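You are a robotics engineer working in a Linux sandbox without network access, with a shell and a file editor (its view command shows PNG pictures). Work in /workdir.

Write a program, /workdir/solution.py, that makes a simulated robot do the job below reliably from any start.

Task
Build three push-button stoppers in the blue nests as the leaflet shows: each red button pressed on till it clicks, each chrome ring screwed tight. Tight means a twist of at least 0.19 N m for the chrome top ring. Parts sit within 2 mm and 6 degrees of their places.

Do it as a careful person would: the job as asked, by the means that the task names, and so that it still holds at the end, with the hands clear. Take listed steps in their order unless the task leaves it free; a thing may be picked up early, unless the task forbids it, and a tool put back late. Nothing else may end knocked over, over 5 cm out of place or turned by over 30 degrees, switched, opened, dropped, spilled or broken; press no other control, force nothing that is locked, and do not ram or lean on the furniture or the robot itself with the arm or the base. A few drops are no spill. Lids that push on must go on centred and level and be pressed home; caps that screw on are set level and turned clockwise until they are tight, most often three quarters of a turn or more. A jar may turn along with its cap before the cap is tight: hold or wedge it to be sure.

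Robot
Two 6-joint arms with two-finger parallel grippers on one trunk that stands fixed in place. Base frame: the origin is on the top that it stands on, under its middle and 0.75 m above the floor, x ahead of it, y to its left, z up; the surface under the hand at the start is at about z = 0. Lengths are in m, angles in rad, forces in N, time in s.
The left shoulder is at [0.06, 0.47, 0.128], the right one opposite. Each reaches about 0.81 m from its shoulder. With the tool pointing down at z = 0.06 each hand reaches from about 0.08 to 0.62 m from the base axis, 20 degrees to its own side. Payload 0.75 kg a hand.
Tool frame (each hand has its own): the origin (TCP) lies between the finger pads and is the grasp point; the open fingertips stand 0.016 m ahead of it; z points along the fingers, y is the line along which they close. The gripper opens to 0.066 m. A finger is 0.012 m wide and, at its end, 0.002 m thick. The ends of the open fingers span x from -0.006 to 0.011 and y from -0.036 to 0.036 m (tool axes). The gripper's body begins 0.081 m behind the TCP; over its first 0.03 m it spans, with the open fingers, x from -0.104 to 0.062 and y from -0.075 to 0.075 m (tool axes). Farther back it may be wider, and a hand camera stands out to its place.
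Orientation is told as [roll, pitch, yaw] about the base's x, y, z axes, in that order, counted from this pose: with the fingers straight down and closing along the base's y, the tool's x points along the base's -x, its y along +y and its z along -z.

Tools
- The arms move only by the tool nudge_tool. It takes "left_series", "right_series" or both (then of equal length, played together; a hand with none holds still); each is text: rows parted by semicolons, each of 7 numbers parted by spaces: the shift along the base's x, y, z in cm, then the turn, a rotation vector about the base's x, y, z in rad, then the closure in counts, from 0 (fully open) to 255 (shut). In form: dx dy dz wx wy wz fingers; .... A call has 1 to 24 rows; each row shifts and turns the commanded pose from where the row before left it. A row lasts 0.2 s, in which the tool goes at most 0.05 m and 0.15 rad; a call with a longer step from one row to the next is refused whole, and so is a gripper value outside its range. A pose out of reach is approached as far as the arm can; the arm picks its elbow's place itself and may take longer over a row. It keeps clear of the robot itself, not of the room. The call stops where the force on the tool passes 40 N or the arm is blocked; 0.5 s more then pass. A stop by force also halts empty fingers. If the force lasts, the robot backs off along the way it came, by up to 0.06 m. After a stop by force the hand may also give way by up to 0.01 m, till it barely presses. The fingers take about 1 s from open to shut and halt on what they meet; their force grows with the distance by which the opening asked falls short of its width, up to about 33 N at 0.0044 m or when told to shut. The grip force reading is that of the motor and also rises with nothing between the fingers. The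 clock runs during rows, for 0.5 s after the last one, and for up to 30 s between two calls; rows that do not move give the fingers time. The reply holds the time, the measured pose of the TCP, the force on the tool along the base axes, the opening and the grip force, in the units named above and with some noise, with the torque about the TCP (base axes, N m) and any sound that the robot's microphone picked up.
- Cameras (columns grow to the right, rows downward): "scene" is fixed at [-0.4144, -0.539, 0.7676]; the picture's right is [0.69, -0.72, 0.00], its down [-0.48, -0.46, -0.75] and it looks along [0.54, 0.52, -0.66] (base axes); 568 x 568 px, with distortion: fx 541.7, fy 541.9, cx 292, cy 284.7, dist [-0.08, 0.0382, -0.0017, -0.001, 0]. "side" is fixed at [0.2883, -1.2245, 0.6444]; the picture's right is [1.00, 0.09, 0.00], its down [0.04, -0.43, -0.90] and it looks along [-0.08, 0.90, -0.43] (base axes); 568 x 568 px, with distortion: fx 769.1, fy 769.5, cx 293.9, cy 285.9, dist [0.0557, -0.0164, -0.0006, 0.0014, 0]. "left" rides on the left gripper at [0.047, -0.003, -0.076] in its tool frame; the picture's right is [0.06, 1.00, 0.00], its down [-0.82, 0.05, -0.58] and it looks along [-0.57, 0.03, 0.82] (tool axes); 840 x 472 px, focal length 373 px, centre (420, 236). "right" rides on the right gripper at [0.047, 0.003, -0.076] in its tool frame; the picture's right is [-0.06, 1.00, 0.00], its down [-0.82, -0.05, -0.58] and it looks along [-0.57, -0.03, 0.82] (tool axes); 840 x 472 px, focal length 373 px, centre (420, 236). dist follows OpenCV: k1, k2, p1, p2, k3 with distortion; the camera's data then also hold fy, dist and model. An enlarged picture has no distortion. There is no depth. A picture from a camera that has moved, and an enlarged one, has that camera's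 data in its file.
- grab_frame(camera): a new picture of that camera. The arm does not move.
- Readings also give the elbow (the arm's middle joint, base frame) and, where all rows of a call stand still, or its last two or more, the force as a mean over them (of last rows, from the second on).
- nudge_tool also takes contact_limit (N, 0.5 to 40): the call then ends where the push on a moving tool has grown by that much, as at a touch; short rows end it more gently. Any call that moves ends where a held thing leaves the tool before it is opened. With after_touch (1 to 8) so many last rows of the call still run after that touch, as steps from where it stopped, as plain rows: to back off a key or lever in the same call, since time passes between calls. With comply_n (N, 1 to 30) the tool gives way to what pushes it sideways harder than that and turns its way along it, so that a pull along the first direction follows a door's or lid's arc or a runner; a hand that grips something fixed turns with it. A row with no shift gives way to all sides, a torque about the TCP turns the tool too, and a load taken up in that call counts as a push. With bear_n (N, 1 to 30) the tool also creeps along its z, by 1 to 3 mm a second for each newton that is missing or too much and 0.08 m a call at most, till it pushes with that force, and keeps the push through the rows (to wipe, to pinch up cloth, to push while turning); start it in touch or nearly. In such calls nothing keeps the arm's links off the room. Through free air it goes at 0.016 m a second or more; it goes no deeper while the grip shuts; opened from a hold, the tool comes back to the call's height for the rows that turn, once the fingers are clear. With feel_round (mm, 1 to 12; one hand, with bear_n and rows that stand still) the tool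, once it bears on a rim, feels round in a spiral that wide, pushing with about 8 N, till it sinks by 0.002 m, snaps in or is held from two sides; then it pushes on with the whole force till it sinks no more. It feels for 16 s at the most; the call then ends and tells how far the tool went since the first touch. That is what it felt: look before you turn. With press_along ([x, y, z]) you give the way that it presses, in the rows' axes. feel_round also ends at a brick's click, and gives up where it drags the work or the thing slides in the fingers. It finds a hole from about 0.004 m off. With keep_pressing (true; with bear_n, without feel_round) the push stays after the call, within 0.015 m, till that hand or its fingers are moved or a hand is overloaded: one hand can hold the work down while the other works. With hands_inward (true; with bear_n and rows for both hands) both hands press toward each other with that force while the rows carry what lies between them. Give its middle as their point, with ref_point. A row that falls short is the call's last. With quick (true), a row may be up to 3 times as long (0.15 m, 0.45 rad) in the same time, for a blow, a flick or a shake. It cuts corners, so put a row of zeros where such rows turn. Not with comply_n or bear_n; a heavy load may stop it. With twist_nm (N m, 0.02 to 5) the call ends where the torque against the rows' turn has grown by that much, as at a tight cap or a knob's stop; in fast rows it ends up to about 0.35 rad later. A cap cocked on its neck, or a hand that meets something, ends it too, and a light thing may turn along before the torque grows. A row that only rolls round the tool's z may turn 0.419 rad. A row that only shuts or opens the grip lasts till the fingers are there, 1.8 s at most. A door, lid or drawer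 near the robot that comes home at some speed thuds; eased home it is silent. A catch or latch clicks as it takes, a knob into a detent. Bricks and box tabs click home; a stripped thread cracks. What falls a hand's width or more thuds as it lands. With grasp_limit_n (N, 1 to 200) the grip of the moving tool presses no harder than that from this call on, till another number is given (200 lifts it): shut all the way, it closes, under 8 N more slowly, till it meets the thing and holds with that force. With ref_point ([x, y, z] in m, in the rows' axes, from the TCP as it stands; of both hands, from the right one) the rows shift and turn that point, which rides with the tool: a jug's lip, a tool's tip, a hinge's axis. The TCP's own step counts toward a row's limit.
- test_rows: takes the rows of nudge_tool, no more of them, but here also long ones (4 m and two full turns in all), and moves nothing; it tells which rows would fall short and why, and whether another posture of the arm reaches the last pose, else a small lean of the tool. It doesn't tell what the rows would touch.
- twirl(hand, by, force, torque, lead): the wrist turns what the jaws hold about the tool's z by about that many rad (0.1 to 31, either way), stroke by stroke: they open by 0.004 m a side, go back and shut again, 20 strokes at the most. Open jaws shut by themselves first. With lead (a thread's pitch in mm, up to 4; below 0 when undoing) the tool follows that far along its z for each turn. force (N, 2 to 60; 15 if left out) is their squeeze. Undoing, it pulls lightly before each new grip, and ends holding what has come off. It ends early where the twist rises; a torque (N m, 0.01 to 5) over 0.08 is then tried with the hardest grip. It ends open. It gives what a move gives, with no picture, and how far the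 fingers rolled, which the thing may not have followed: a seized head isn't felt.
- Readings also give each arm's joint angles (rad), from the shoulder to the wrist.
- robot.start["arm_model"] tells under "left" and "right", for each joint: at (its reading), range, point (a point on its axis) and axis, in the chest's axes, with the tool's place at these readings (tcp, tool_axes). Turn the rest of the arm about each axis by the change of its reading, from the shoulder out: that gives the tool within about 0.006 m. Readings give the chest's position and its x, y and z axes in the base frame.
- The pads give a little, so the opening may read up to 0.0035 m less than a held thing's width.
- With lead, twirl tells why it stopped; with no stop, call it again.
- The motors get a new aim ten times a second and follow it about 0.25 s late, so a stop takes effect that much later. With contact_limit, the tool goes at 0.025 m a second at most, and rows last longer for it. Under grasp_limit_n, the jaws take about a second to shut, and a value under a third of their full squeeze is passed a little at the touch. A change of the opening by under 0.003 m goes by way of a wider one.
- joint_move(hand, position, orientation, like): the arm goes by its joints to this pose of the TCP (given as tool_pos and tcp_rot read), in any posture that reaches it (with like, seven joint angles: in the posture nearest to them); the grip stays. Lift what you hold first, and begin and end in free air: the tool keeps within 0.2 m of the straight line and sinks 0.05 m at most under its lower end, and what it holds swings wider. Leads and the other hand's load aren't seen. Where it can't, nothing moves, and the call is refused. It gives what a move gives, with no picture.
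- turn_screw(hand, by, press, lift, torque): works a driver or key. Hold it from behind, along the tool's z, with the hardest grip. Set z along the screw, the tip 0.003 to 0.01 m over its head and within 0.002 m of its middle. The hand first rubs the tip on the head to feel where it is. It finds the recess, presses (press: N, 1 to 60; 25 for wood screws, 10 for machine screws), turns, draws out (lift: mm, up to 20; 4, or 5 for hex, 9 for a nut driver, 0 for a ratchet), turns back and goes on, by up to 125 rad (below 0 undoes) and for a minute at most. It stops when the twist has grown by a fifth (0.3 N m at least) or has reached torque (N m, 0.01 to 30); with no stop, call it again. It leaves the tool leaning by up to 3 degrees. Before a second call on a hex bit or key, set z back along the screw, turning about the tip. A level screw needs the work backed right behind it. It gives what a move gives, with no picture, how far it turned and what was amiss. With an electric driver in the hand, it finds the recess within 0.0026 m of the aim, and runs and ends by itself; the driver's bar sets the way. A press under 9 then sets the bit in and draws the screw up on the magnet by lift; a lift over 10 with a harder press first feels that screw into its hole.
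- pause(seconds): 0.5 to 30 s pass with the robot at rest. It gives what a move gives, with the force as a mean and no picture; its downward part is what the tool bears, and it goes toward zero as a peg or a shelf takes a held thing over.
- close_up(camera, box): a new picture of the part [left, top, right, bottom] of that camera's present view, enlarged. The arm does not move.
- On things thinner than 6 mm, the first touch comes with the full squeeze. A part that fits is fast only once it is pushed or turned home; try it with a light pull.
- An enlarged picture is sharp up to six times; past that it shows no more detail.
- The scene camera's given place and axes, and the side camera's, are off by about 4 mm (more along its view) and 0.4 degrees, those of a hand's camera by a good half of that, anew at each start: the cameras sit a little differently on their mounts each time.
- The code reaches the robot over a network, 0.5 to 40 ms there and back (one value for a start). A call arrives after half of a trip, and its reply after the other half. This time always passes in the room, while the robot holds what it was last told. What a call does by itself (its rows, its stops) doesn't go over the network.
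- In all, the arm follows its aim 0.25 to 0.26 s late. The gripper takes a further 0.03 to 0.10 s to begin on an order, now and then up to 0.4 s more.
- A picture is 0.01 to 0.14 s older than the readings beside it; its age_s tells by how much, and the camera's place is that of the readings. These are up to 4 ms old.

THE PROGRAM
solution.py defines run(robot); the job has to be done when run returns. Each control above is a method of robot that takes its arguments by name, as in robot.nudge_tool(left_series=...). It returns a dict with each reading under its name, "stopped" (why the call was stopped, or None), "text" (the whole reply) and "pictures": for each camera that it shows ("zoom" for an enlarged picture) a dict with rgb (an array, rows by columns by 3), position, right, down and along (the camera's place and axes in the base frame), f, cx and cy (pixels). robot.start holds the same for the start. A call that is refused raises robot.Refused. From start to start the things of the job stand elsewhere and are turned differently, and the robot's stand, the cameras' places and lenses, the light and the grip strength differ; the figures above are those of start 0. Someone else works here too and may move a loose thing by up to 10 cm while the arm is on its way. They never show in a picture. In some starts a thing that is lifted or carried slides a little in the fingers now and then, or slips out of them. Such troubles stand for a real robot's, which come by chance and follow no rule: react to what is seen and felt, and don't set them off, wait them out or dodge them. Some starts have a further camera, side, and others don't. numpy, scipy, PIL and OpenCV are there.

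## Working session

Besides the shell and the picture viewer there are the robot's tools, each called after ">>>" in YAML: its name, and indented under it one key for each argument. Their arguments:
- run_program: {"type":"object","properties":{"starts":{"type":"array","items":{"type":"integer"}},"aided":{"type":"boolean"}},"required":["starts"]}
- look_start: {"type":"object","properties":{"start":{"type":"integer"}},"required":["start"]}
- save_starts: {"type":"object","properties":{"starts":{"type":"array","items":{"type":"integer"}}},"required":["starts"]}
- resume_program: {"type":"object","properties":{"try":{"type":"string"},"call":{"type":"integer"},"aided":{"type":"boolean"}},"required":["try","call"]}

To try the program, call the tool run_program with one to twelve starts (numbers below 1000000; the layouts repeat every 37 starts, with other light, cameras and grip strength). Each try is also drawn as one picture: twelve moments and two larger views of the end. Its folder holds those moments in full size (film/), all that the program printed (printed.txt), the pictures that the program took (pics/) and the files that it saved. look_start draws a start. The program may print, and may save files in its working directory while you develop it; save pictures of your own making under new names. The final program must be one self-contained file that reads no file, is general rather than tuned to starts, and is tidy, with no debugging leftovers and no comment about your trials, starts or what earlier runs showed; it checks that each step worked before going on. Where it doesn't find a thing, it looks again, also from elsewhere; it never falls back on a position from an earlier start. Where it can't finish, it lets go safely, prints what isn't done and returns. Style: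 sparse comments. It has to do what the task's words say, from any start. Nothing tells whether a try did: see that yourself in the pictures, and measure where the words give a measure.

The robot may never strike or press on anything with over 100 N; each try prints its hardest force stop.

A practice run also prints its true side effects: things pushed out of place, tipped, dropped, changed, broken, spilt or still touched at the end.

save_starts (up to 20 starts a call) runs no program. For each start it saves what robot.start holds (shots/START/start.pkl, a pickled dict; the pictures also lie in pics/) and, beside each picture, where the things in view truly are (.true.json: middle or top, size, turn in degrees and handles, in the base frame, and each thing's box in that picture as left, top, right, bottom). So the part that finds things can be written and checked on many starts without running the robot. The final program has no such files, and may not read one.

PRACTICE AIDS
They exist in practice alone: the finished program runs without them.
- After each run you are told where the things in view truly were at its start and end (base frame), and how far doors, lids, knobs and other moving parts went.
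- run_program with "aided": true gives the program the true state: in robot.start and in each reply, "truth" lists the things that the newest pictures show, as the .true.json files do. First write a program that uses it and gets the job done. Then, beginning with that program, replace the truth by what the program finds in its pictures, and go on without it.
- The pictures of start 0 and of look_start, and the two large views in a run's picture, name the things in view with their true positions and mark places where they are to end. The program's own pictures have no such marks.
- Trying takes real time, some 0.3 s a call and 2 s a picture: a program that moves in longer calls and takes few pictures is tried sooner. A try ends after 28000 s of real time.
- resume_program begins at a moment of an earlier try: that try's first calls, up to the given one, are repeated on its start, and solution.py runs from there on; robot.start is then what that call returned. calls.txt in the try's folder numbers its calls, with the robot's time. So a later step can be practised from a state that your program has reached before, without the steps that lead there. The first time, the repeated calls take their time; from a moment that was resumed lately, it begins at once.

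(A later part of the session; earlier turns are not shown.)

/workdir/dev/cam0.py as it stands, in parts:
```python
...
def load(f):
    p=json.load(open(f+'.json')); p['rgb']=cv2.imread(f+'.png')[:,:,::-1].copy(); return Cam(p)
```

View /workdir/start0/pics/000_scene.png

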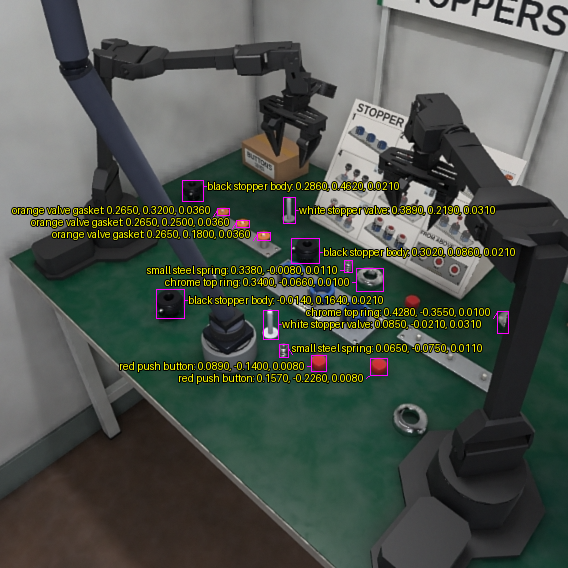

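```bash
cd /workdir && cat dev/err2.py dev/a4.py dev/fing.py dev/mont.py dev/up.py solution.py; ls runs/005_start0 runs/005_start0/pics | head -40; ls shots/0 shots/0/pics
```

```text
from jig0 import *
np.set_printoptions(precision=1,suppress=True,linewidth=220)
res=pickle.load(open('/workdir/dev/jigfit.pkl','rb'))
MP={'left':np.array([.0473,-.0032,-.0758]),'right':np.array([.0473,.0032,-.0758])}
def grav(h,q):
    p,R,P,A=chain(h,q); ms=[(.8,(P[1]+P[2])/2,1),(.32,(P[2]+P[3])/2,2),(.4,(P[3]+P[4])/2,3),(.9,P[5]+R[:,0]*-.01,5)]
    return np.array([sum(m*np.cross(c-P[j],[0,0,-9.81])@A[j] for m,c,k in ms if k>=j) for j in range(6)])
def fk2(h,q,dl):
    p,R,P,A=chain(h,q); return p+dl[0]*(P[2]-P[1])/.306+dl[1]*(P[4]-P[2])/.3,R
for name,use in (('base',[12,13,14]),('base+tilt',[12,13,14,15,16]),('base+sag',[12,13,14,17,18,19]),('base+gain',[12,13,14,22,23,24,25,26,27]),('base+len',[12,13,14,20,21])):
 print(name)
 for run in res:
  for h in SH:
    O=[o for o in res[run] if o['h']==h and o['n']>190 and o['e']<.4]
    for o in O:
        p,R,q=o['q']; o['qm']=ik(h,p,R,q); o['mp']=R.T@(o['p']-p); o['mR']=R.T@o['R']
    mp=MP[h]; mR=Rot.from_matrix([o['mR'] for o in O]).mean().as_matrix()
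    for o in O:
        R=o['R']@mR.T; o['qm']=ik(h,o['p']-R@mp,R,o['qm']); o['g']=grav(h,o['qm'])
    qm=np.mean([o['qm'] for o in O],0)
    idx=list(range(12))+use; sig=np.r_[[.04]*6,[.002]*3,[.004]*3,[.01]*3,[.02]*2,[.01,.02,.05],[.005]*2,[.03]*6][idx]
    def f(y):
        x=np.zeros(28); x[idx]=y; E=[]
        for o in O:
            p,R=fk2(h,o['qm']+x[:6]+o['g']*[0,x[17],x[18],0,x[19],0]+(o['qm']-qm)*x[22:],x[20:22]); B=Rot.from_rotvec([x[15],x[16],0]).as_matrix(); p=B@(p-SH[h])+SH[h]+x[12:15]; R=B@R
            E.append(np.r_[o['pt']-p-R@(mp+x[6:9]),Rot.from_matrix(o['Rt']@(R@Rot.from_rotvec(x[9:12]).as_matrix()@mR).T).as_rotvec()]*1000)
        return np.array(E)
    s=least_squares(lambda x:np.r_[(f(x)*[2,2,2,.5,.5,.5]).ravel(),x/sig],np.zeros(len(idx)),x_scale=sig)
    print(run[4:],h[0],s.x[:6]*1000,s.x[6:12]*1000,s.x[12:]*1000,'rms',f(s.x).std(0))
import sys,pickle; sys.path.insert(0,'/workdir/dev')
from kin import *
np.set_printoptions(precision=1,suppress=True,linewidth=160)
def blend(h,d):
    p,R,q=rd(d,h); a,B=fk(h,q); B=B@Rot.from_rotvec([0,-.0008,-.0008*(1 if h=='left' else -1)]).as_matrix(); J=jac(h,q); W=np.r_[[1/.00007]*3,[1/.0005]*3]
    A=np.r_[J*W[:,None],np.eye(6)/.0005]; y=np.r_[np.r_[p-a,Rot.from_matrix(R@B.T).as_rotvec()]*W,np.zeros(6)]
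    return q+np.linalg.lstsq(A,y,rcond=None)[0]
for run in sys.argv[1:]:
  L=pickle.load(open(run+'/log.pkl','rb')); print([l for l in L[1][2]['text'].split('\n') if not l.startswith(('right','chest'))])
  for h in SH:
    M=[(kw['qc'],blend(h,d)) for n,kw,d in L if n=='mark' and kw['h']==h]
    e=np.array([a-b for a,b in M]).reshape(-1,4,6)*1000; Q=np.array([b for a,b in M])[::4]
    print(run,h); print(np.c_[abs(e[:,3]-e[:,2])/2,(e[:,3]+e[:,2])/2,Q[:,1:3]*57.3,abs(e[:,3]-e[:,1]).max(1)])
L=pickle.load(open('runs/007_start37/log.pkl','rb'))
for h in SH:
  M=[(kw['qc'],blend(h,d),d) for n,kw,d in L if n=='mark' and kw['h']==h]
  for a,b,d in M[8:16]: print((a-b)*1000,d[h+'_tool_pos'],d[h+'_tcp_rot'],d[h+'_joint angles'])
from cam0 import *
from kin import *
from scipy.optimize import least_squares
np.set_printoptions(precision=1,suppress=True,linewidth=200)
def line(g,a,b,L):
    a,b=np.array(a,float),np.array(b,float); t=(b-a)/np.linalg.norm(b-a); n=np.array([t[1],-t[0]])
    for LL in (L,2):
        P=a+np.linspace(.12,.88,25)[:,None]*(b-a); s=np.arange(-LL,LL+.01,.25)
        Q=(P[:,None]+s[None,:,None]*n-.5).astype(np.float32); G=cv2.remap(g,Q[...,0],Q[...,1],cv2.INTER_CUBIC)
        d=s[G.argmax(1)]; x=np.linspace(.12,.88,25)
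        c=least_squares(lambda c:c[0]+c[1]*x-d,[np.median(d),0],loss='cauchy',f_scale=.3).x
        a,b=a+n*c[0],b+n*(c[0]+c[1])
    return np.cross(np.r_[a,1],np.r_[b,1]),np.median(abs(c[0]+c[1]*x-d))
out=[]
for i in range(20):
  s=pickle.load(open(f'/workdir/shots/{i}/start.pkl','rb'))
  for h in SH:
    c=Cam(s['pictures'][h]); m=s['arm_model'][h]; T=np.array(m['tool_axes']).T; p=np.array(m['tcp'])+s['chest position']
    c.p=T.T@(c.p-p); c.R=T.T@c.R; I=cv2.GaussianBlur(c.rgb.astype(np.float32),(0,0),.8)
    fc=np.median(np.r_[I[260:300,20:120].reshape(-1,3),I[260:290,720:820].reshape(-1,3)],0)
    dist=np.linalg.norm(I-fc,axis=2); Lg=np.log(I+15); g=np.sqrt(sum(cv2.Sobel(Lg,-1,a,1-a)**2 for a in(0,1)).sum(2))
    best=None; pts={}
    for sd in(-1,1):
        X=np.array([[.024,sd*.043,-.012],[.006,sd*.035,.016],[.006,sd*.033,.016],[-.006,sd*.033,.016],[-.0165,sd*.033,-.012]])
        uv=c.proj(X); t=np.zeros(g.shape,np.float32); cv2.polylines(t,[uv[1:].astype(np.int32)],False,1,2)
        r=cv2.matchTemplate(cv2.copyMakeBorder(np.minimum(g,1),35,35,35,35,0),t,cv2.TM_CCORR); dy,dx=np.array(np.unravel_index(r.argmax(),r.shape))-35; uv+=[dx,dy]
        l1,e1=line(g,uv[1],uv[1]+[sd*60,14 if (sd>0)==(h=='right') and sd>0 or (sd<0 and h=='left') else 21],5); l2,e2=line(g,uv[2],uv[3],3); l3,e3=line(g,uv[3],uv[4],5)
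        A=np.cross(l1,l2); B=np.cross(l2,l3); A=A[:2]/A[2]; B=B[:2]/B[2]
        y=lambda l,v:np.array([-(l[1]*v+l[2])/l[0],v]); x=lambda l,u:np.array([u,-(l[0]*u+l[2])/l[1]])
        r=c.ray([x(l1,A[0]+sd*70),A,B,y(l3,B[1]+70)]); W=c.p+r*((sd*s[h+'_grip_width']/2-c.p[1])/r[:,1])[:,None]
        out.append(np.r_[i,h=='left',sd,W[:,[0,2]].ravel()*1000,max(e1,e2,e3)])
    mat=I[5:120].reshape(-1,3); k=(mat[:,1]>1.25*mat[:,0])&(mat[:,1]>mat[:,2]); mc=np.median(mat[k],0) if k.any() else fc
    if i%3==0: print(i,h,fc,mc,mc/fc*fc.mean())
o=np.array(out); o=o[o[:,-1]<.3]; print(len(o))
for hh in(0,1):
  for sd in(-1,1):
    k=o[(o[:,1]==hh)&(o[:,2]==sd)][:,3:-1]; print(hh,sd,np.median(k,0),k.std(0),np.median(k-np.tile(k[:,4:6],4),0))
import sys,cv2,numpy as np
# mont.py cols scale gamma files...
cols=int(sys.argv[1]); k=float(sys.argv[2]); g=float(sys.argv[3]); fs=sys.argv[4:]
ims=[]
for f in fs:
    im=cv2.imread(f); im=(255*(im/255.)**g).astype(np.uint8); im=cv2.resize(im,None,fx=k,fy=k,interpolation=cv2.INTER_AREA)
    cv2.putText(im,f.split('/')[-1][:-4],(3,12),0,.45,(0,255,255)); ims.append(im)
h=max(i.shape[0] for i in ims); w=max(i.shape[1] for i in ims)
W=np.zeros((h*((len(ims)+cols-1)//cols),w*cols,3),np.uint8)
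for i,im in enumerate(ims): W[h*(i//cols):h*(i//cols)+im.shape[0],w*(i%cols):w*(i%cols)+im.shape[1]]=im
cv2.imwrite('/workdir/v/m.png',W)
import sys,cv2,numpy as np
f=sys.argv[1]; l,t,r,b=map(int,sys.argv[2:6]); k=float(sys.argv[6]); g=float(sys.argv[7]) if len(sys.argv)>7 else 1
im=cv2.imread(f)[t:b,l:r]; im=(255*(im/255.)**g).astype(np.uint8)
cv2.imwrite('/workdir/v/m.png',cv2.resize(im,None,fx=k,fy=k,interpolation=cv2.INTER_CUBIC))
import numpy as np
from scipy.spatial.transform import Rotation as Rot
R0=np.diag([-1.,1,-1])
SH={'left':np.array([.06,.47,.128]),'right':np.array([.06,-.47,.128])}
SG={'left':np.array([-1,1,1,-1,1,-1.]),'right':np.ones(6)}
def rz(a): c,s=np.cos(a),np.sin(a); return np.array([[c,-s,0],[s,c,0],[0,0,1]])
def ry(a): c,s=np.cos(a),np.sin(a); return np.array([[c,0,s],[0,1,0],[-s,0,c]])
LINK=np.array([[0,0,0],[.05955,0,.3],[0,0,.2],[0,0,.1],[0,0,.1048],[0,0,.095]])
def chain(h,q):
    q=q*SG[h]; p=SH[h].copy(); R=np.eye(3); P=[];A=[]
    for j in range(6):
        P.append(p); A.append(R[:,2 if j in(0,3,5) else 1]*SG[h][j])
        R=R@(rz if j in(0,3,5) else ry)(q[j]); p=p+R@LINK[j]
    return p,R,np.array(P),np.array(A)
def fk(h,q): return chain(h,q)[:2]
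def jac(h,q):
    p,R,P,A=chain(h,q); return np.r_[np.cross(A,p-P).T,A.T]
def ik(h,p,R,q):
    q=np.array(q,float)
    for i in range(30):
        a,B=fk(h,q); e=np.r_[p-a,Rot.from_matrix(R@B.T).as_rotvec()]
        q=q+np.clip(np.linalg.solve(jac(h,q),e),-.3,.3)
        if np.abs(e).max()<1e-8: break
    return q
def rd(d,h):
    return np.array(d[h+'_tool_pos']), Rot.from_euler('xyz',d[h+'_tcp_rot']).as_matrix()@R0, np.array(d[h+'_joint angles'])[[0,1,3,4,5,6]]
import numpy as np, pickle, time
from scipy.spatial.transform import Rotation as Rot
R0=np.diag([-1.,1,-1])
LOG=[]
class Rob:
    def __init__(s,robot):
        s.r=robot; s.last=robot.start; s.grip={'left':0,'right':0}
        s.rec('start',{},robot.start)
    def rec(s,name,kw,r):
        d={k:v for k,v in r.items() if k!='pictures'}
        d['pictures']={c:{k:v for k,v in p.items() if k!='rgb'} for c,p in r.get('pictures',{}).items()}
        LOG.append((name,kw,d))
    def call(s,name,**kw):
        r=getattr(s.r,name)(**kw); s.rec(name,kw,r)
        if 'left_tool_pos' in r: s.last=r
        return r
    def pose(s,h):
        return np.array(s.last[h+'_tool_pos']), Rot.from_euler('xyz',s.last[h+'_tcp_rot']).as_matrix()@R0
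    def rows(s,h,rows,**kw):
        t=';'.join(' '.join('%.5f'%v for v in list(np.array(r[:3])*100)+list(r[3:6]))+' %d'%s.grip[h] for r in rows)
        return s.call('nudge_tool',**{h+'_series':t},**kw)
    def rel(s,h,d,w=(0,0,0),step=.03,still=0,**kw):
        d=np.array(d,float); w=np.array(w,float)
        n=int(max(1,np.ceil(np.linalg.norm(d)/step),np.ceil(np.linalg.norm(w)/.13)))
        rows=[np.r_[d,w]/n]*n+[np.zeros(6)]*still
        while rows:
            r=s.rows(h,rows[:24],**kw); rows=rows[24:]
        return r
    def goto(s,h,p,rpy=(0,0,0),**kw):
        p0,Ra=s.pose(h); Rb=Rot.from_euler('xyz',rpy).as_matrix()@R0
        return s.rel(h,np.array(p)-p0,Rot.from_matrix(Rb@Ra.T).as_rotvec(),**kw)
    def save(s):
        pickle.dump(LOG,open('log.pkl','wb'))
def run(robot):
    R=Rob(robot); cmd={}
    E=lambda *a:Rot.from_euler('xyz',a).as_matrix()@R0
    def cmove(h,p,Rm,still=3,step=.04):
        p0,Ra=cmd[h]; r=R.rel(h,p-p0,Rot.from_matrix(Rm@Ra.T).as_rotvec(),still=still,step=step); cmd[h]=(p,Rm)
    for h,s in (('left',1),('right',-1)):
        p=np.array([.28,.42*s,.2]); r=R.call('joint_move',hand=h,position=p.tolist(),orientation=[0,0,0]); cmd[h]=(p,E(0,0,0))
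    for h,s in (('left',1),('right',-1)):
        for p,y in (([.25,.4,.11],0),([.3,.25,.11],1),([.22,.1,.11],-1),([.25,-.01,.11],0),([.25,.2,.25],0),([.28,.42,.2],0)):
            p=np.array(p)*[1,s,1]; cmove(h,p,E(0,0,y*s),still=0)
            q=ik(h,p,E(0,0,y*s),rd(R.last,h)[2]); sg=np.array([1,1,-1,1,1,1.])
            for k in (-1,1,-1,1):
                cmove(h,*fk(h,q+k*.03*sg*[.5,1.2,1,.7,.7,.7]),still=3,step=.02)
                LOG.append(('mark',dict(h=h,qc=ik(h,*cmd[h],q)),R.last and LOG[-1][2]))
    R.save()
runs/005_start0:
calls.txt
film
film.png
log.pkl
pics
printed.txt
solution.py

runs/005_start0/pics:
000_left.json
000_left.png
000_right.json
000_right.png
000_scene.json
000_scene.png
000_side.json
000_side.png
006_left.json
006_left.png
009_left.json
009_left.png
014_left.json
014_left.png
017_left.json
017_left.png
022_left.json
022_left.png
026_left.json
026_left.png
030_left.json
030_left.png
034_left.json
034_left.png
039_left.json
039_left.png
042_left.json
042_left.png
047_left.json
047_left.png
shots/0:
pics
start.pkl

shots/0/pics:
000_left.json
000_left.png
000_left.true.json
000_right.json
000_right.png
000_right.true.json
000_scene.json
000_scene.png
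000_scene.true.json
000_side.json
000_side.png
000_side.true.json
```

View /workdir/start0/pics/000_left.png

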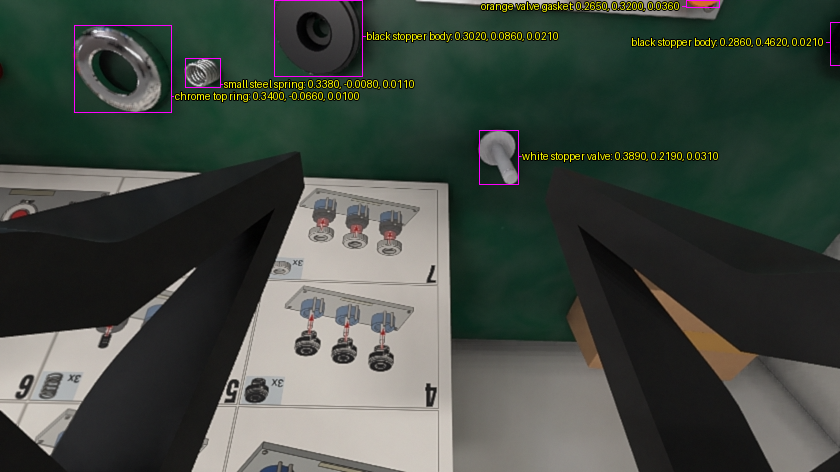

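```bash
cd /workdir && mkdir -p src && python3 - <<'E'
import pickle,numpy as np,json,glob
np.set_printoptions(precision=4,suppress=True,linewidth=200)
s=pickle.load(open('shots/0/start.pkl','rb'))
print([k for k in s]); print(json.dumps(s['arm_model']['left'])[:900])
P=[]
for i in range(20):
    s=pickle.load(open(f'shots/{i}/start.pkl','rb')); m=s['arm_model']
    js=[m[h]['joints'] if 'joints' in m[h] else None for h in m if h in('left','right')]
    P.append(np.r_[s['chest position'],js[0][0]['point'],js[0][1]['point'],js[1][1]['point']])
P=np.array(P); print(P.mean(0),P.std(0))
print({k:v for k,v in s['pictures']['left'].items() if k!='rgb'})
E
```

```text
['stopped', 'text', 'time_s', 'left_tool_pos', 'left_tcp_rot', 'left_contact_force', 'left_ft_torque', 'left_grip_width', 'left_gripper_force', 'left_joint angles', 'left_elbow', 'right_tool_pos', 'right_tcp_rot', 'right_contact_force', 'right_ft_torque', 'right_grip_width', 'right_gripper_force', 'right_joint angles', 'right_elbow', 'chest position', 'chest axes', 'pictures', 'arm_model']
{"at": [0.8875, 0.19583, 0.0, 1.31388, 0.0, 1.6441, 0.88453], "range": [[-3.05433, 3.05433], [-1.81514, 1.22173], [0.0, 0.0], [0.03491, 3.10669], [-3.05433, 3.05433], [-1.8326, 2.19911], [-3.05433, 3.05433]], "point": [[0.06, 0.47, -0.048], [0.06, 0.47, 0.0], [0.06, 0.47, 0.0], [0.1337, 0.3795, 0.2827], [0.2598, 0.2246, 0.2949], [0.3228, 0.1472, 0.3011], [0.322, 0.1482, 0.1963]], "axis": [[0.0, 0.0, -1.0], [0.7755, 0.6314, 0.0], [0.0, 0.0, 0.0], [0.7755, 0.6314, 0.0], [-0.6302, 0.774, -0.0611], [0.7755, 0.6314, 0.0001], [0.0076, -0.0095, 0.9999]], "slides": [false, false, false, false, false, false, false], "tcp": [0.3213, 0.1491, 0.1013], "tool_axes": [[-1.0, 0.002, 0.0069], [0.0021, 1.0, 0.0095], [-0.0068, 0.0095, -0.9999]]}Traceback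 (most recent call last):
  File "<stdin>", line 9, in <module>
TypeError: 'NoneType' object is not subscriptable
```

```bash
cd /workdir && python3 - <<'E'
import pickle,numpy as np,json,glob
np.set_printoptions(precision=4,suppress=True,linewidth=200)
P=[];D=[]
for i in range(20):
    s=pickle.load(open(f'shots/{i}/start.pkl','rb')); m=s['arm_model']
    P.append(np.r_[s['chest position'],m['left']['point'][1],m['right']['point'][1],np.ravel(s['chest axes'])[:3]])
    seen={}
    for f in glob.glob(f'shots/{i}/pics/*.true.json'):
        t=json.load(open(f)); t=t if isinstance(t,list) else t.get('things',t)
        for o in t: seen[tuple(o['centre'])]=o['name']
    for c,n in seen.items(): D.append((min(np.hypot(c[0]-.06,c[1]-y) for y in(.47,-.47)),i,n,c))
P=np.array(P); print(P.mean(0),P.std(0))
print({k:v for k,v in s['pictures']['left'].items() if k!='rgb'})
D.sort(); print(*D[:6],sep='\n'); print(*D[-6:],sep='\n')
print(sorted([(round(np.hypot(c[0]+.005,c[1]),3),i,n,c) for d,i,n,c in D])[:8])
E
```

```text
[ 0.      0.      0.128   0.06    0.47    0.      0.06   -0.47    0.      1.      0.0001  0.    ] [0.0001 0.0001 0.0001 0.     0.     0.     0.     0.     0.     0.     0.0002 0.    ]
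{'position': array([0.3082, 0.2175, 0.3058]), 'right': array([-0.0572,  0.9984,  0.0083]), 'down': array([0.8199, 0.0422, 0.5709]), 'along': array([ 0.5695,  0.0394, -0.821 ]), 'f': 372.8, 'cx': 420.0, 'cy': 236.0, 'age_s': 0.029}
(np.float64(0.11936498649101418), 14, 'small steel spring', (0.078, -0.352, 0.011))
(np.float64(0.137800580550301), 8, 'white stopper valve', (0.17, 0.387, 0.031))
(np.float64(0.14187670703818864), 7, 'black stopper body', (0.2, 0.447, 0.021))
(np.float64(0.14212670403551897), 13, 'small steel spring', (0.198, -0.436, 0.011))
(np.float64(0.14840822079655827), 5, 'red push button', (0.185, -0.39, 0.008))
(np.float64(0.15009663553857558), 4, 'chrome top ring', (0.14, -0.343, 0.01))
(np.float64(0.5861637996328329), 2, 'chrome top ring', (0.438, 0.022, 0.01))
(np.float64(0.5911514188429221), 12, 'black stopper body', (0.448, 0.024, 0.021))
(np.float64(0.5925706708908229), 5, 'black stopper body', (0.436, -0.012, 0.021))
(np.float64(0.5997307729306542), 12, 'chrome top ring', (0.574, -0.161, 0.01))
(np.float64(0.6141856396888484), 7, 'small steel spring', (0.478, -0.02, 0.011))
(np.float64(0.6184407813202489), 4, 'red push button', (0.47, -0.007, 0.008))
[(np.float64(0.092), 0, 'white stopper valve', (0.085, -0.021, 0.031)), (np.float64(0.103), 0, 'small steel spring', (0.065, -0.075, 0.011)), (np.float64(0.103), 1, 'white stopper valve', (0.091, 0.037, 0.031)), (np.float64(0.109), 7, 'chrome top ring', (0.1, -0.03, 0.01)), (np.float64(0.12), 8, 'small steel spring', (0.015, -0.118, 0.011)), (np.float64(0.121), 16, 'red push button', (0.05, -0.108, 0.008)), (np.float64(0.124), 11, 'red push button', (0.119, 0.009, 0.008)), (np.float64(0.127), 17, 'chrome top ring', (0.084, -0.09, 0.01))]
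```

View /workdir/shots/0/pics/000_side.png

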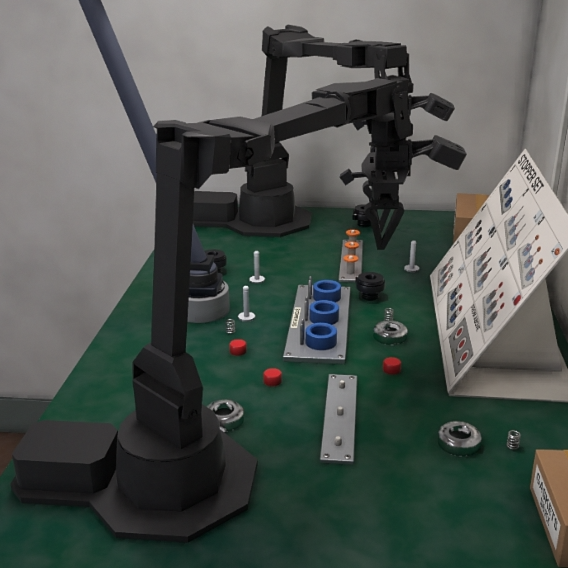

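```bash
cd /workdir && cat > src/m1_geom.py <<'E'
"""Builds three push-button stoppers in the blue nests, in the order of the leaflet."""
from dataclasses import dataclass, field

import cv2
import numpy as np
from scipy.optimize import least_squares
from scipy.spatial.transform import Rotation

MM = 1e-3


class Failed(Exception):
    pass


# ---------------------------------------------------------------- geometry

def shift(x=0., y=0., z=0.):
    pose = np.eye(4)
    pose[:3, 3] = x, y, z
    return pose


def turn(x=0., y=0., z=0.):
    pose = np.eye(4)
    pose[:3, :3] = cv2.Rodrigues(np.array([x, y, z], float))[0]
    return pose


def inverse(pose):
    return np.linalg.inv(pose)


def carry(pose, points):
    return np.asarray(points, float) @ pose[:3, :3].T + pose[:3, 3]


def step_between(a, b):
    """Shift and rotation vector, in base axes, that take pose a to pose b."""
    return np.r_[b[:3, 3] - a[:3, 3], Rotation.from_matrix(b[:3, :3] @ a[:3, :3].T).as_rotvec()]


def stepped(pose, step):
    out = pose.copy()
    out[:3, :3] = turn(*step[3:])[:3, :3] @ pose[:3, :3]
    out[:3, 3] += step[:3]
    return out


def raised(pose, height):
    return shift(z=height) @ pose


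def tool_pose(position, yaw=0., lean=0.):
    """Fingers down; a positive lean points them away from the camera's side."""
    return shift(*position) @ turn(z=yaw) @ turn(y=np.pi - lean)


def heading(vector):
    return np.arctan2(vector[1], vector[0])


def wrapped(angle):
    return (angle + np.pi) % (2 * np.pi) - np.pi


def distance(a, b):
    return np.hypot(a[0] - b[0], a[1] - b[1])


def ramp(x, low, high):
    return np.clip((x - low) / (high - low), 0, 1)


# ---------------------------------------------------------------- kinematics

SHOULDER = {'left': np.array([.06, .47, .128]), 'right': np.array([.06, -.47, .128])}
JOINT_SIGN = {'left': np.array([-1, 1, 1, -1, 1, -1]), 'right': np.ones(6)}
LINKS = np.array([[0, 0, 0], [.05955, 0, .3], [0, 0, .2], [0, 0, .1], [0, 0, .1048], [0, 0, .095]])
JOINT_AXIS = (2, 1, 1, 2, 1, 2)
JOINT_LOW = np.array([-2.9, -1.7, .5, -2.9, -1.7, -2.93])
JOINT_HIGH = np.array([2.9, 1.15, 2.95, 2.9, 2.1, 2.93])


def forward(hand, q, jacobian=False):
    pose, columns = shift(*SHOULDER[hand]), []
    for angle, axis, link in zip(q, JOINT_AXIS, LINKS):
        columns.append(np.r_[pose[:3, 3], pose[:3, axis]])
        pose = pose @ turn(*np.eye(3)[axis] * angle) @ shift(*link)
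    if not jacobian:
        return pose
    points, axes = np.hsplit(np.array(columns), 2)
    return pose, np.r_[np.cross(axes, pose[:3, 3] - points).T, axes.T]


def joints_for(hand, pose):
    """Elbow-up solution, or None if the wrist is out of reach."""
    upper, fore = np.linalg.norm(LINKS[1]), LINKS[2, 2] + LINKS[3, 2]
    crook = np.arctan2(LINKS[1, 0], LINKS[1, 2])
    x, y, z = carry(pose, -LINKS[4] - LINKS[5]) - SHOULDER[hand]
    cosine = (x * x + y * y + z * z - upper ** 2 - fore ** 2) / (2 * upper * fore)
    if abs(cosine) > 1:
        return None
    bend = np.arccos(cosine)
    waist = np.arctan2(y, x)
    shoulder = np.arctan2(np.hypot(x, y), z) - np.arctan2(fore * np.sin(bend), upper + fore * cosine) - crook
    wrist = (turn(z=waist) @ turn(y=shoulder + bend + crook)).T @ pose
    return np.array([waist, shoulder, bend + crook, np.arctan2(wrist[1, 2], wrist[0, 2]),
                     np.arccos(np.clip(wrist[2, 2], -1, 1)), np.arctan2(wrist[2, 1], -wrist[2, 0])])
E
cat > src/m2_arm.py <<'E'


# ---------------------------------------------------------------- arms

FULL_OPENING = .066


def joint_lag(q, sense):
    """How far the command has to lead each joint to move it in the given sense."""
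    droop = np.interp(q[1], [-.45, 0, .2, .6], [-.010, -.014, -.022, -.029])
    friction = np.array([.0025, np.clip(.015 + .011 * q[1], .010, .023), .0075, .003, .0045, .003])
    return np.array([0, droop, -.004, 0, 0, 0]) + sense * friction


class Arm:
    def __init__(self, robot, name):
        self.robot, self.name = robot, name
        self.offset = np.zeros(6)
        self.sense = np.zeros(6)
        self.closure = 0
        self.read(robot.start)
        self.stated_mount = inverse(forward(name, self.q)) @ camera_pose(robot.start['pictures'][name])
        self.mount = self.stated_mount

    def read(self, reply):
        """Blends the tool and joint readings, which are rounded independently."""
        value = lambda key: np.array(reply[f'{self.name}_{key}'])
        q = value('joint angles')[[0, 1, 3, 4, 5, 6]] * JOINT_SIGN[self.name]
        told = shift(*value('tool_pos'))
        told[:3, :3] = Rotation.from_euler('xyz', value('tcp_rot')).as_matrix() @ np.diag([-1, 1, -1])
        pose, jacobian = forward(self.name, q, True)
        weight = np.array([7, 7, 7, 1, 1, 1])
        self.q = q + np.linalg.lstsq(np.r_[jacobian * weight[:, None], np.eye(6)],
                                     np.r_[step_between(pose, told) * weight, np.zeros(6)], rcond=None)[0]
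        self.width, self.reply = float(value('grip_width')), reply
        return reply

    @property
    def pose(self):
        return forward(self.name, self.q + self.offset)

    def solve(self, pose):
        q = joints_for(self.name, pose)
        if q is None or (q - self.offset < JOINT_LOW).any() or (q - self.offset > JOINT_HIGH).any():
            return None
        return q - self.offset

    def text(self, steps):
        return ';'.join(' '.join(f'{v:.5f}' for v in np.r_[step[:3] * 100, step[3:]]) + f' {self.closure}'
                        for step in steps)

    def send(self, steps, **options):
        for first in range(0, len(steps), 24):
            series = {f'{self.name}_series': self.text(steps[first:first + 24])}
            reply = self.read(self.robot.nudge_tool(**series, **options))
            if reply['stopped']:
                break
        return reply

    def follow(self, path, rest=2, **options):
        """Plays a path of joint angles, leading each joint by its droop and friction."""
        here, aims = self.q, [self.q + joint_lag(self.q, self.sense)]
        for q in path:
            sense = np.where(abs(q - here) > 4e-4, np.sign(q - here), self.sense)
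            if len(aims) == 1 and (sense != self.sense).any():
                aims.append(here + joint_lag(here, sense))
            aims.append(q + joint_lag(q, sense))
            here, self.sense = q, sense
        poses, steps = [forward(self.name, q) for q in aims], []
        for a, b in zip(poses, poses[1:]):
            step = step_between(a, b)
            count = int(max(np.linalg.norm(step[:3]) / .048, np.linalg.norm(step[3:]) / .145)) + 1
            steps += [step / count] * count
        return self.send(steps + [np.zeros(6)] * rest, **options)

    def line(self, start, goal, stride):
        step = step_between(start, goal)
        count = int(max(np.linalg.norm(step[:3]) / stride, np.linalg.norm(step[3:]) / .12)) + 1
        path = [self.solve(stepped(start, step * (k + 1) / count)) for k in range(count)]
        if any(q is None for q in path):
            raise Failed(f'the {self.name} arm cannot reach that far')
        return path

    def move(self, goal, stride=.02, rest=2, **options):
        return self.follow(self.line(self.pose, goal, stride), rest, **options)
E
cat > src/t_pos.py <<'E'

def camera_pose(picture):
    u, _, v = np.linalg.svd(np.array([picture['right'], picture['down'], picture['along']], float).T)
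    pose = shift(*picture['position'])
    pose[:3, :3] = u @ v
    return pose

def run(robot):
    import pickle
    LOG=[]; rng=np.random.default_rng(int(robot.start['left_tool_pos'][1]*1e4))
    A={h:Arm(robot,h) for h in SHOULDER}
    def swing(a,T):
        q=a.solve(T); d=step_between(a.pose,T); n=int(max(np.linalg.norm(d[:3])/.035,abs(q-a.q).max()/.12))+1
        a.follow([a.q+(q-a.q)*(k+1)/n for k in range(n)],0)
    for h,s in(('left',1),('right',-1)): swing(A[h],tool_pose([.28,.42*s,.22]))
    for h,s in(('left',1),('right',-1)):
        a=A[h]
        for p,y in (([.25,.4,.1],0),([.3,.25,.1],1),([.22,.1,.1],-1),([.25,-.05,.1],0),([.25,.02,.1],-2),([.1,.25,.1],-1)):
            T=tool_pose(np.array(p)*[1,s,1],y*s)
            swing(a,raised(T,.07))
            for tag,dz,dx,st in (('d30',.03,0,.02),('d10',.012,0,.01),('d4',.004,0,.004),('d0',0,0,.004),('c',0,0,.004),('c',0,0,.004),('x2',0,.002,.004),('c',0,.002,.004),('x-2',0,0,.004),('c',0,0,.004),('u3',.003,0,.004),('c',.003,0,.004),('d3',0,0,.004),('c',0,0,.004)):
                G=shift(dx,0,dz)@T; q0=a.q.copy(); s0=a.sense.copy(); r=a.move(G,st)
                LOG.append(dict(h=h,tag=tag,q0=q0,s0=s0,s=a.sense.copy(),qt=a.solve(G),q=a.q.copy(),e=step_between(G,a.pose),t=r['time_s'],F=r[h+'_contact_force']))
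            a.move(raised(T,.07),rest=0)
        swing(a,tool_pose([.28,.42*s,.22]))
    a=A['left']; W=[]
    for c in (40,80,120,160,200,230,255,200,120,40,0):
        a.closure=c; r=a.send([np.zeros(6)]*2); W.append((c,a.width,r['left_gripper_force'],r['time_s']))
    print(W)
    pickle.dump(LOG,open('log.pkl','wb'))
E
cat src/m1_geom.py src/m2_arm.py src/t_pos.py > solution.py && python3 - <<'E'
import pickle,numpy as np
exec(open('/workdir/solution.py').read())
class Rb: start=pickle.load(open('/workdir/shots/0/start.pkl','rb'))
for h in SHOULDER:
    a=Arm(Rb,h); print(a.q,joints_for(h,a.pose)-a.q,a.mount.round(4))
import time; t=time.time()
for i in range(1000): joints_for(h,a.pose)
print(time.time()-t)
E
```

```text
[-8.87612337e-01  1.95466367e-01  1.31399725e+00 -6.93731327e-05
  1.64364237e+00 -8.85293740e-01] [-2.22044605e-16 -4.16333634e-16  6.66133815e-16 -7.79270311e-18
 -4.44089210e-16  0.00000000e+00] [[ 0.0613 -0.8162 -0.5745  0.0466]
 [ 0.9981  0.049   0.0368 -0.002 ]
 [-0.0019 -0.5757  0.8177 -0.0758]
 [ 0.      0.      0.      1.    ]]
[ 8.78403231e-01  1.49058595e-01  1.37683134e+00 -4.96984113e-05
  1.62663896e+00  8.76185460e-01] [ 0.00000000e+00 -1.38777878e-16  0.00000000e+00  3.46944695e-18
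  2.22044605e-16 -2.22044605e-16] [[-0.0601 -0.816  -0.5749  0.0472]
 [ 0.9982 -0.0499 -0.0335  0.0035]
 [-0.0013 -0.5759  0.8175 -0.0753]
 [ 0.      0.      0.      1.    ]]
0.6320195198059082
```

>>> run_program:
  starts: [37,39]

```text
start 37: the program crashed; ended at 76 s after 50 calls; force stops 0; side effects: none; picture: runs/008_start37/film.png
truly, at the start (base frame, m): white stopper valve middle [0.085, -0.021, 0.031], turned 144.0 degrees; orange valve gasket middle [0.265, 0.32, 0.036], turned -90.0 degrees; black stopper body middle [0.286, 0.462, 0.021], turned -46.0 degrees; small steel spring middle [0.499, -0.355, 0.011], turned -7.0 degrees; white stopper valve middle [0.082, 0.137, 0.031], turned 79.0 degrees; orange valve gasket middle [0.265, 0.25, 0.036], turned -90.0 degrees; black stopper body middle [-0.014, 0.164, 0.021], turned -70.0 degrees; small steel spring middle [0.338, -0.008, 0.011], turned 24.0 degrees; white stopper valve middle [0.389, 0.219, 0.031], turned -71.0 degrees; orange valve gasket middle [0.265, 0.18, 0.036], turned -90.0 degrees; black stopper body middle [0.302, 0.086, 0.021], turned -132.0 degrees; small steel spring middle [0.065, -0.075, 0.011], turned -24.0 degrees; red push button middle [0.089, -0.14, 0.008], turned 68.0 degrees; chrome top ring middle [0.34, -0.066, 0.01], turned 171.0 degrees; red push button middle [0.157, -0.226, 0.008], turned -167.0 degrees; chrome top ring middle [0.428, -0.355, 0.01], turned 9.0 degrees
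truly, at the end (base frame, m): white stopper valve middle [0.085, -0.021, 0.031], turned 144.0 degrees; orange valve gasket middle [0.265, 0.32, 0.036], turned -90.0 degrees; black stopper body middle [0.286, 0.462, 0.021], turned -46.0 degrees; small steel spring middle [0.499, -0.355, 0.011], turned -7.0 degrees; white stopper valve middle [0.082, 0.137, 0.031], turned 79.0 degrees; orange valve gasket middle [0.265, 0.25, 0.036], turned -90.0 degrees; black stopper body middle [-0.014, 0.164, 0.021], turned -70.0 degrees; small steel spring middle [0.338, -0.008, 0.011], turned 24.0 degrees; white stopper valve middle [0.389, 0.219, 0.031], turned -71.0 degrees; orange valve gasket middle [0.265, 0.18, 0.036], turned -90.0 degrees; black stopper body middle [0.302, 0.086, 0.021], turned -132.0 degrees; small steel spring middle [0.065, -0.075, 0.011], turned -24.0 degrees; red push button middle [0.089, -0.14, 0.008], turned 68.0 degrees; chrome top ring middle [0.34, -0.066, 0.01], turned 171.0 degrees; red push button middle [0.157, -0.226, 0.008], turned -167.0 degrees; chrome top ring middle [0.428, -0.355, 0.01], turned 9.0 degrees
Traceback (most recent call last):
  File "solution.py", line 214, in run
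    swing(a,raised(T,.07))
    ~~~~~^^^^^^^^^^^^^^^^^
  File "solution.py", line 207, in swing
    q=a.solve(T); d=step_between(a.pose,T); n=int(max(np.linalg.norm(d[:3])/.035,abs(q-a.q).max()/.12))+1
                                                                                     ~^~~~
TypeError: unsupported operand type(s) for -: 'NoneType' and 'float'

start 39: the program crashed; ended at 76 s after 50 calls; force stops 0; side effects: none; picture: runs/008_start39/film.png
truly, at the start (base frame, m): white stopper valve middle [0.224, 0.453, 0.031], turned 172.0 degrees; orange valve gasket middle [0.365, 0.37, 0.036], turned -90.0 degrees; black stopper body middle [0.13, 0.1, 0.021], turned 37.0 degrees; small steel spring middle [0.46, 0.138, 0.011], turned 22.0 degrees; white stopper valve middle [0.442, 0.445, 0.031], turned 59.0 degrees; orange valve gasket middle [0.365, 0.3, 0.036], turned -90.0 degrees; black stopper body middle [0.235, 0.332, 0.021], turned -111.0 degrees; small steel spring middle [0.285, -0.158, 0.011], turned 170.0 degrees; white stopper valve middle [0.432, 0.086, 0.031], turned -170.0 degrees; orange valve gasket middle [0.365, 0.23, 0.036], turned -90.0 degrees; black stopper body middle [0.498, 0.356, 0.021], turned -15.0 degrees; small steel spring middle [0.254, -0.2, 0.011], turned 10.0 degrees; red push button middle [0.437, -0.139, 0.008], turned 141.0 degrees; chrome top ring middle [0.438, 0.022, 0.01], turned 85.0 degrees; red push button middle [0.363, -0.438, 0.008], turned 3.0 degrees; chrome top ring middle [0.11, -0.076, 0.01], turned 41.0 degrees
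truly, at the end (base frame, m): white stopper valve middle [0.224, 0.453, 0.031], turned 172.0 degrees; orange valve gasket middle [0.365, 0.37, 0.036], turned -90.0 degrees; black stopper body middle [0.13, 0.1, 0.021], turned 37.0 degrees; small steel spring middle [0.46, 0.138, 0.011], turned 22.0 degrees; white stopper valve middle [0.442, 0.445, 0.031], turned 59.0 degrees; orange valve gasket middle [0.365, 0.3, 0.036], turned -90.0 degrees; black stopper body middle [0.235, 0.332, 0.021], turned -111.0 degrees; small steel spring middle [0.285, -0.158, 0.011], turned 170.0 degrees; white stopper valve middle [0.432, 0.086, 0.031], turned -170.0 degrees; orange valve gasket middle [0.365, 0.23, 0.036], turned -90.0 degrees; black stopper body middle [0.498, 0.356, 0.021], turned -15.0 degrees; small steel spring middle [0.254, -0.2, 0.011], turned 10.0 degrees; red push button middle [0.437, -0.139, 0.008], turned 141.0 degrees; chrome top ring middle [0.438, 0.022, 0.01], turned 85.0 degrees; red push button middle [0.363, -0.438, 0.008], turned 3.0 degrees; chrome top ring middle [0.11, -0.076, 0.01], turned 41.0 degrees
Traceback (most recent call last):
  File "solution.py", line 214, in run
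    swing(a,raised(T,.07))
    ~~~~~^^^^^^^^^^^^^^^^^
  File "solution.py", line 207, in swing
    q=a.solve(T); d=step_between(a.pose,T); n=int(max(np.linalg.norm(d[:3])/.035,abs(q-a.q).max()/.12))+1
                                                                                     ~^~~~
TypeError: unsupported operand type(s) for -: 'NoneType' and 'float'
```

```bash
cd /workdir && sed -i 's/\[.25,-.05,.1\]/[.25,-.02,.1]/' src/t_pos.py && sed -i 's/^            a.move(raised(T,.07),rest=0)/            a.move(raised(T,.07),rest=0); pickle.dump(LOG,open("log.pkl","wb"))/' src/t_pos.py && cat src/m1_geom.py src/m2_arm.py src/t_pos.py > solution.py
```

```text
(no output)
```

>>> run_program:
  starts: [37]

```text
start 37: the program ran to its end; ended at 315 s after 207 calls; force stops 0; side effects: none; picture: runs/009_start37/film.png
truly, at the start (base frame, m): white stopper valve middle [0.085, -0.021, 0.031], turned 144.0 degrees; orange valve gasket middle [0.265, 0.32, 0.036], turned -90.0 degrees; black stopper body middle [0.286, 0.462, 0.021], turned -46.0 degrees; small steel spring middle [0.499, -0.355, 0.011], turned -7.0 degrees; white stopper valve middle [0.082, 0.137, 0.031], turned 79.0 degrees; orange valve gasket middle [0.265, 0.25, 0.036], turned -90.0 degrees; black stopper body middle [-0.014, 0.164, 0.021], turned -70.0 degrees; small steel spring middle [0.338, -0.008, 0.011], turned 24.0 degrees; white stopper valve middle [0.389, 0.219, 0.031], turned -71.0 degrees; orange valve gasket middle [0.265, 0.18, 0.036], turned -90.0 degrees; black stopper body middle [0.302, 0.086, 0.021], turned -132.0 degrees; small steel spring middle [0.065, -0.075, 0.011], turned -24.0 degrees; red push button middle [0.089, -0.14,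 0.008], turned 68.0 degrees; chrome top ring middle [0.34, -0.066, 0.01], turned 171.0 degrees; red push button middle [0.157, -0.226, 0.008], turned -167.0 degrees; chrome top ring middle [0.428, -0.355, 0.01], turned 9.0 degrees
truly, at the end (base frame, m): white stopper valve middle [0.085, -0.021, 0.031], turned 144.0 degrees; orange valve gasket middle [0.265, 0.32, 0.036], turned -90.0 degrees; black stopper body middle [0.286, 0.462, 0.021], turned -46.0 degrees; small steel spring middle [0.499, -0.355, 0.011], turned -7.0 degrees; white stopper valve middle [0.082, 0.137, 0.031], turned 79.0 degrees; orange valve gasket middle [0.265, 0.25, 0.036], turned -90.0 degrees; black stopper body middle [-0.014, 0.164, 0.021], turned -70.0 degrees; small steel spring middle [0.338, -0.008, 0.011], turned 24.0 degrees; white stopper valve middle [0.389, 0.219, 0.031], turned -71.0 degrees; orange valve gasket middle [0.265, 0.18, 0.036], turned -90.0 degrees; black stopper body middle [0.302, 0.086, 0.021], turned -132.0 degrees; small steel spring middle [0.065, -0.075, 0.011], turned -24.0 degrees; red push button middle [0.089, -0.14, 0.008], turned 68.0 degrees; chrome top ring middle [0.34, -0.066, 0.01], turned 171.0 degrees; red push button middle [0.157, -0.226, 0.008], turned -167.0 degrees; chrome top ring middle [0.428, -0.355, 0.01], turned 9.0 degrees
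[(40, 0.0558, 0.1, 303.2), (80, 0.045, 0.1, 304.4), (120, 0.0351, 0.0, 305.5), (160, 0.025, 0.0, 306.6), (200, 0.0143, 0.0, 307.8), (230, 0.0061, 0.1, 308.9), (255, 0.0, 23.3, 310.0), (200, 0.0143, 0.1, 311.2), (120, 0.0349, 0.2, 312.3), (40, 0.0561, 0.0, 313.6), (0, 0.0661, 0.0, 314.8)]
```

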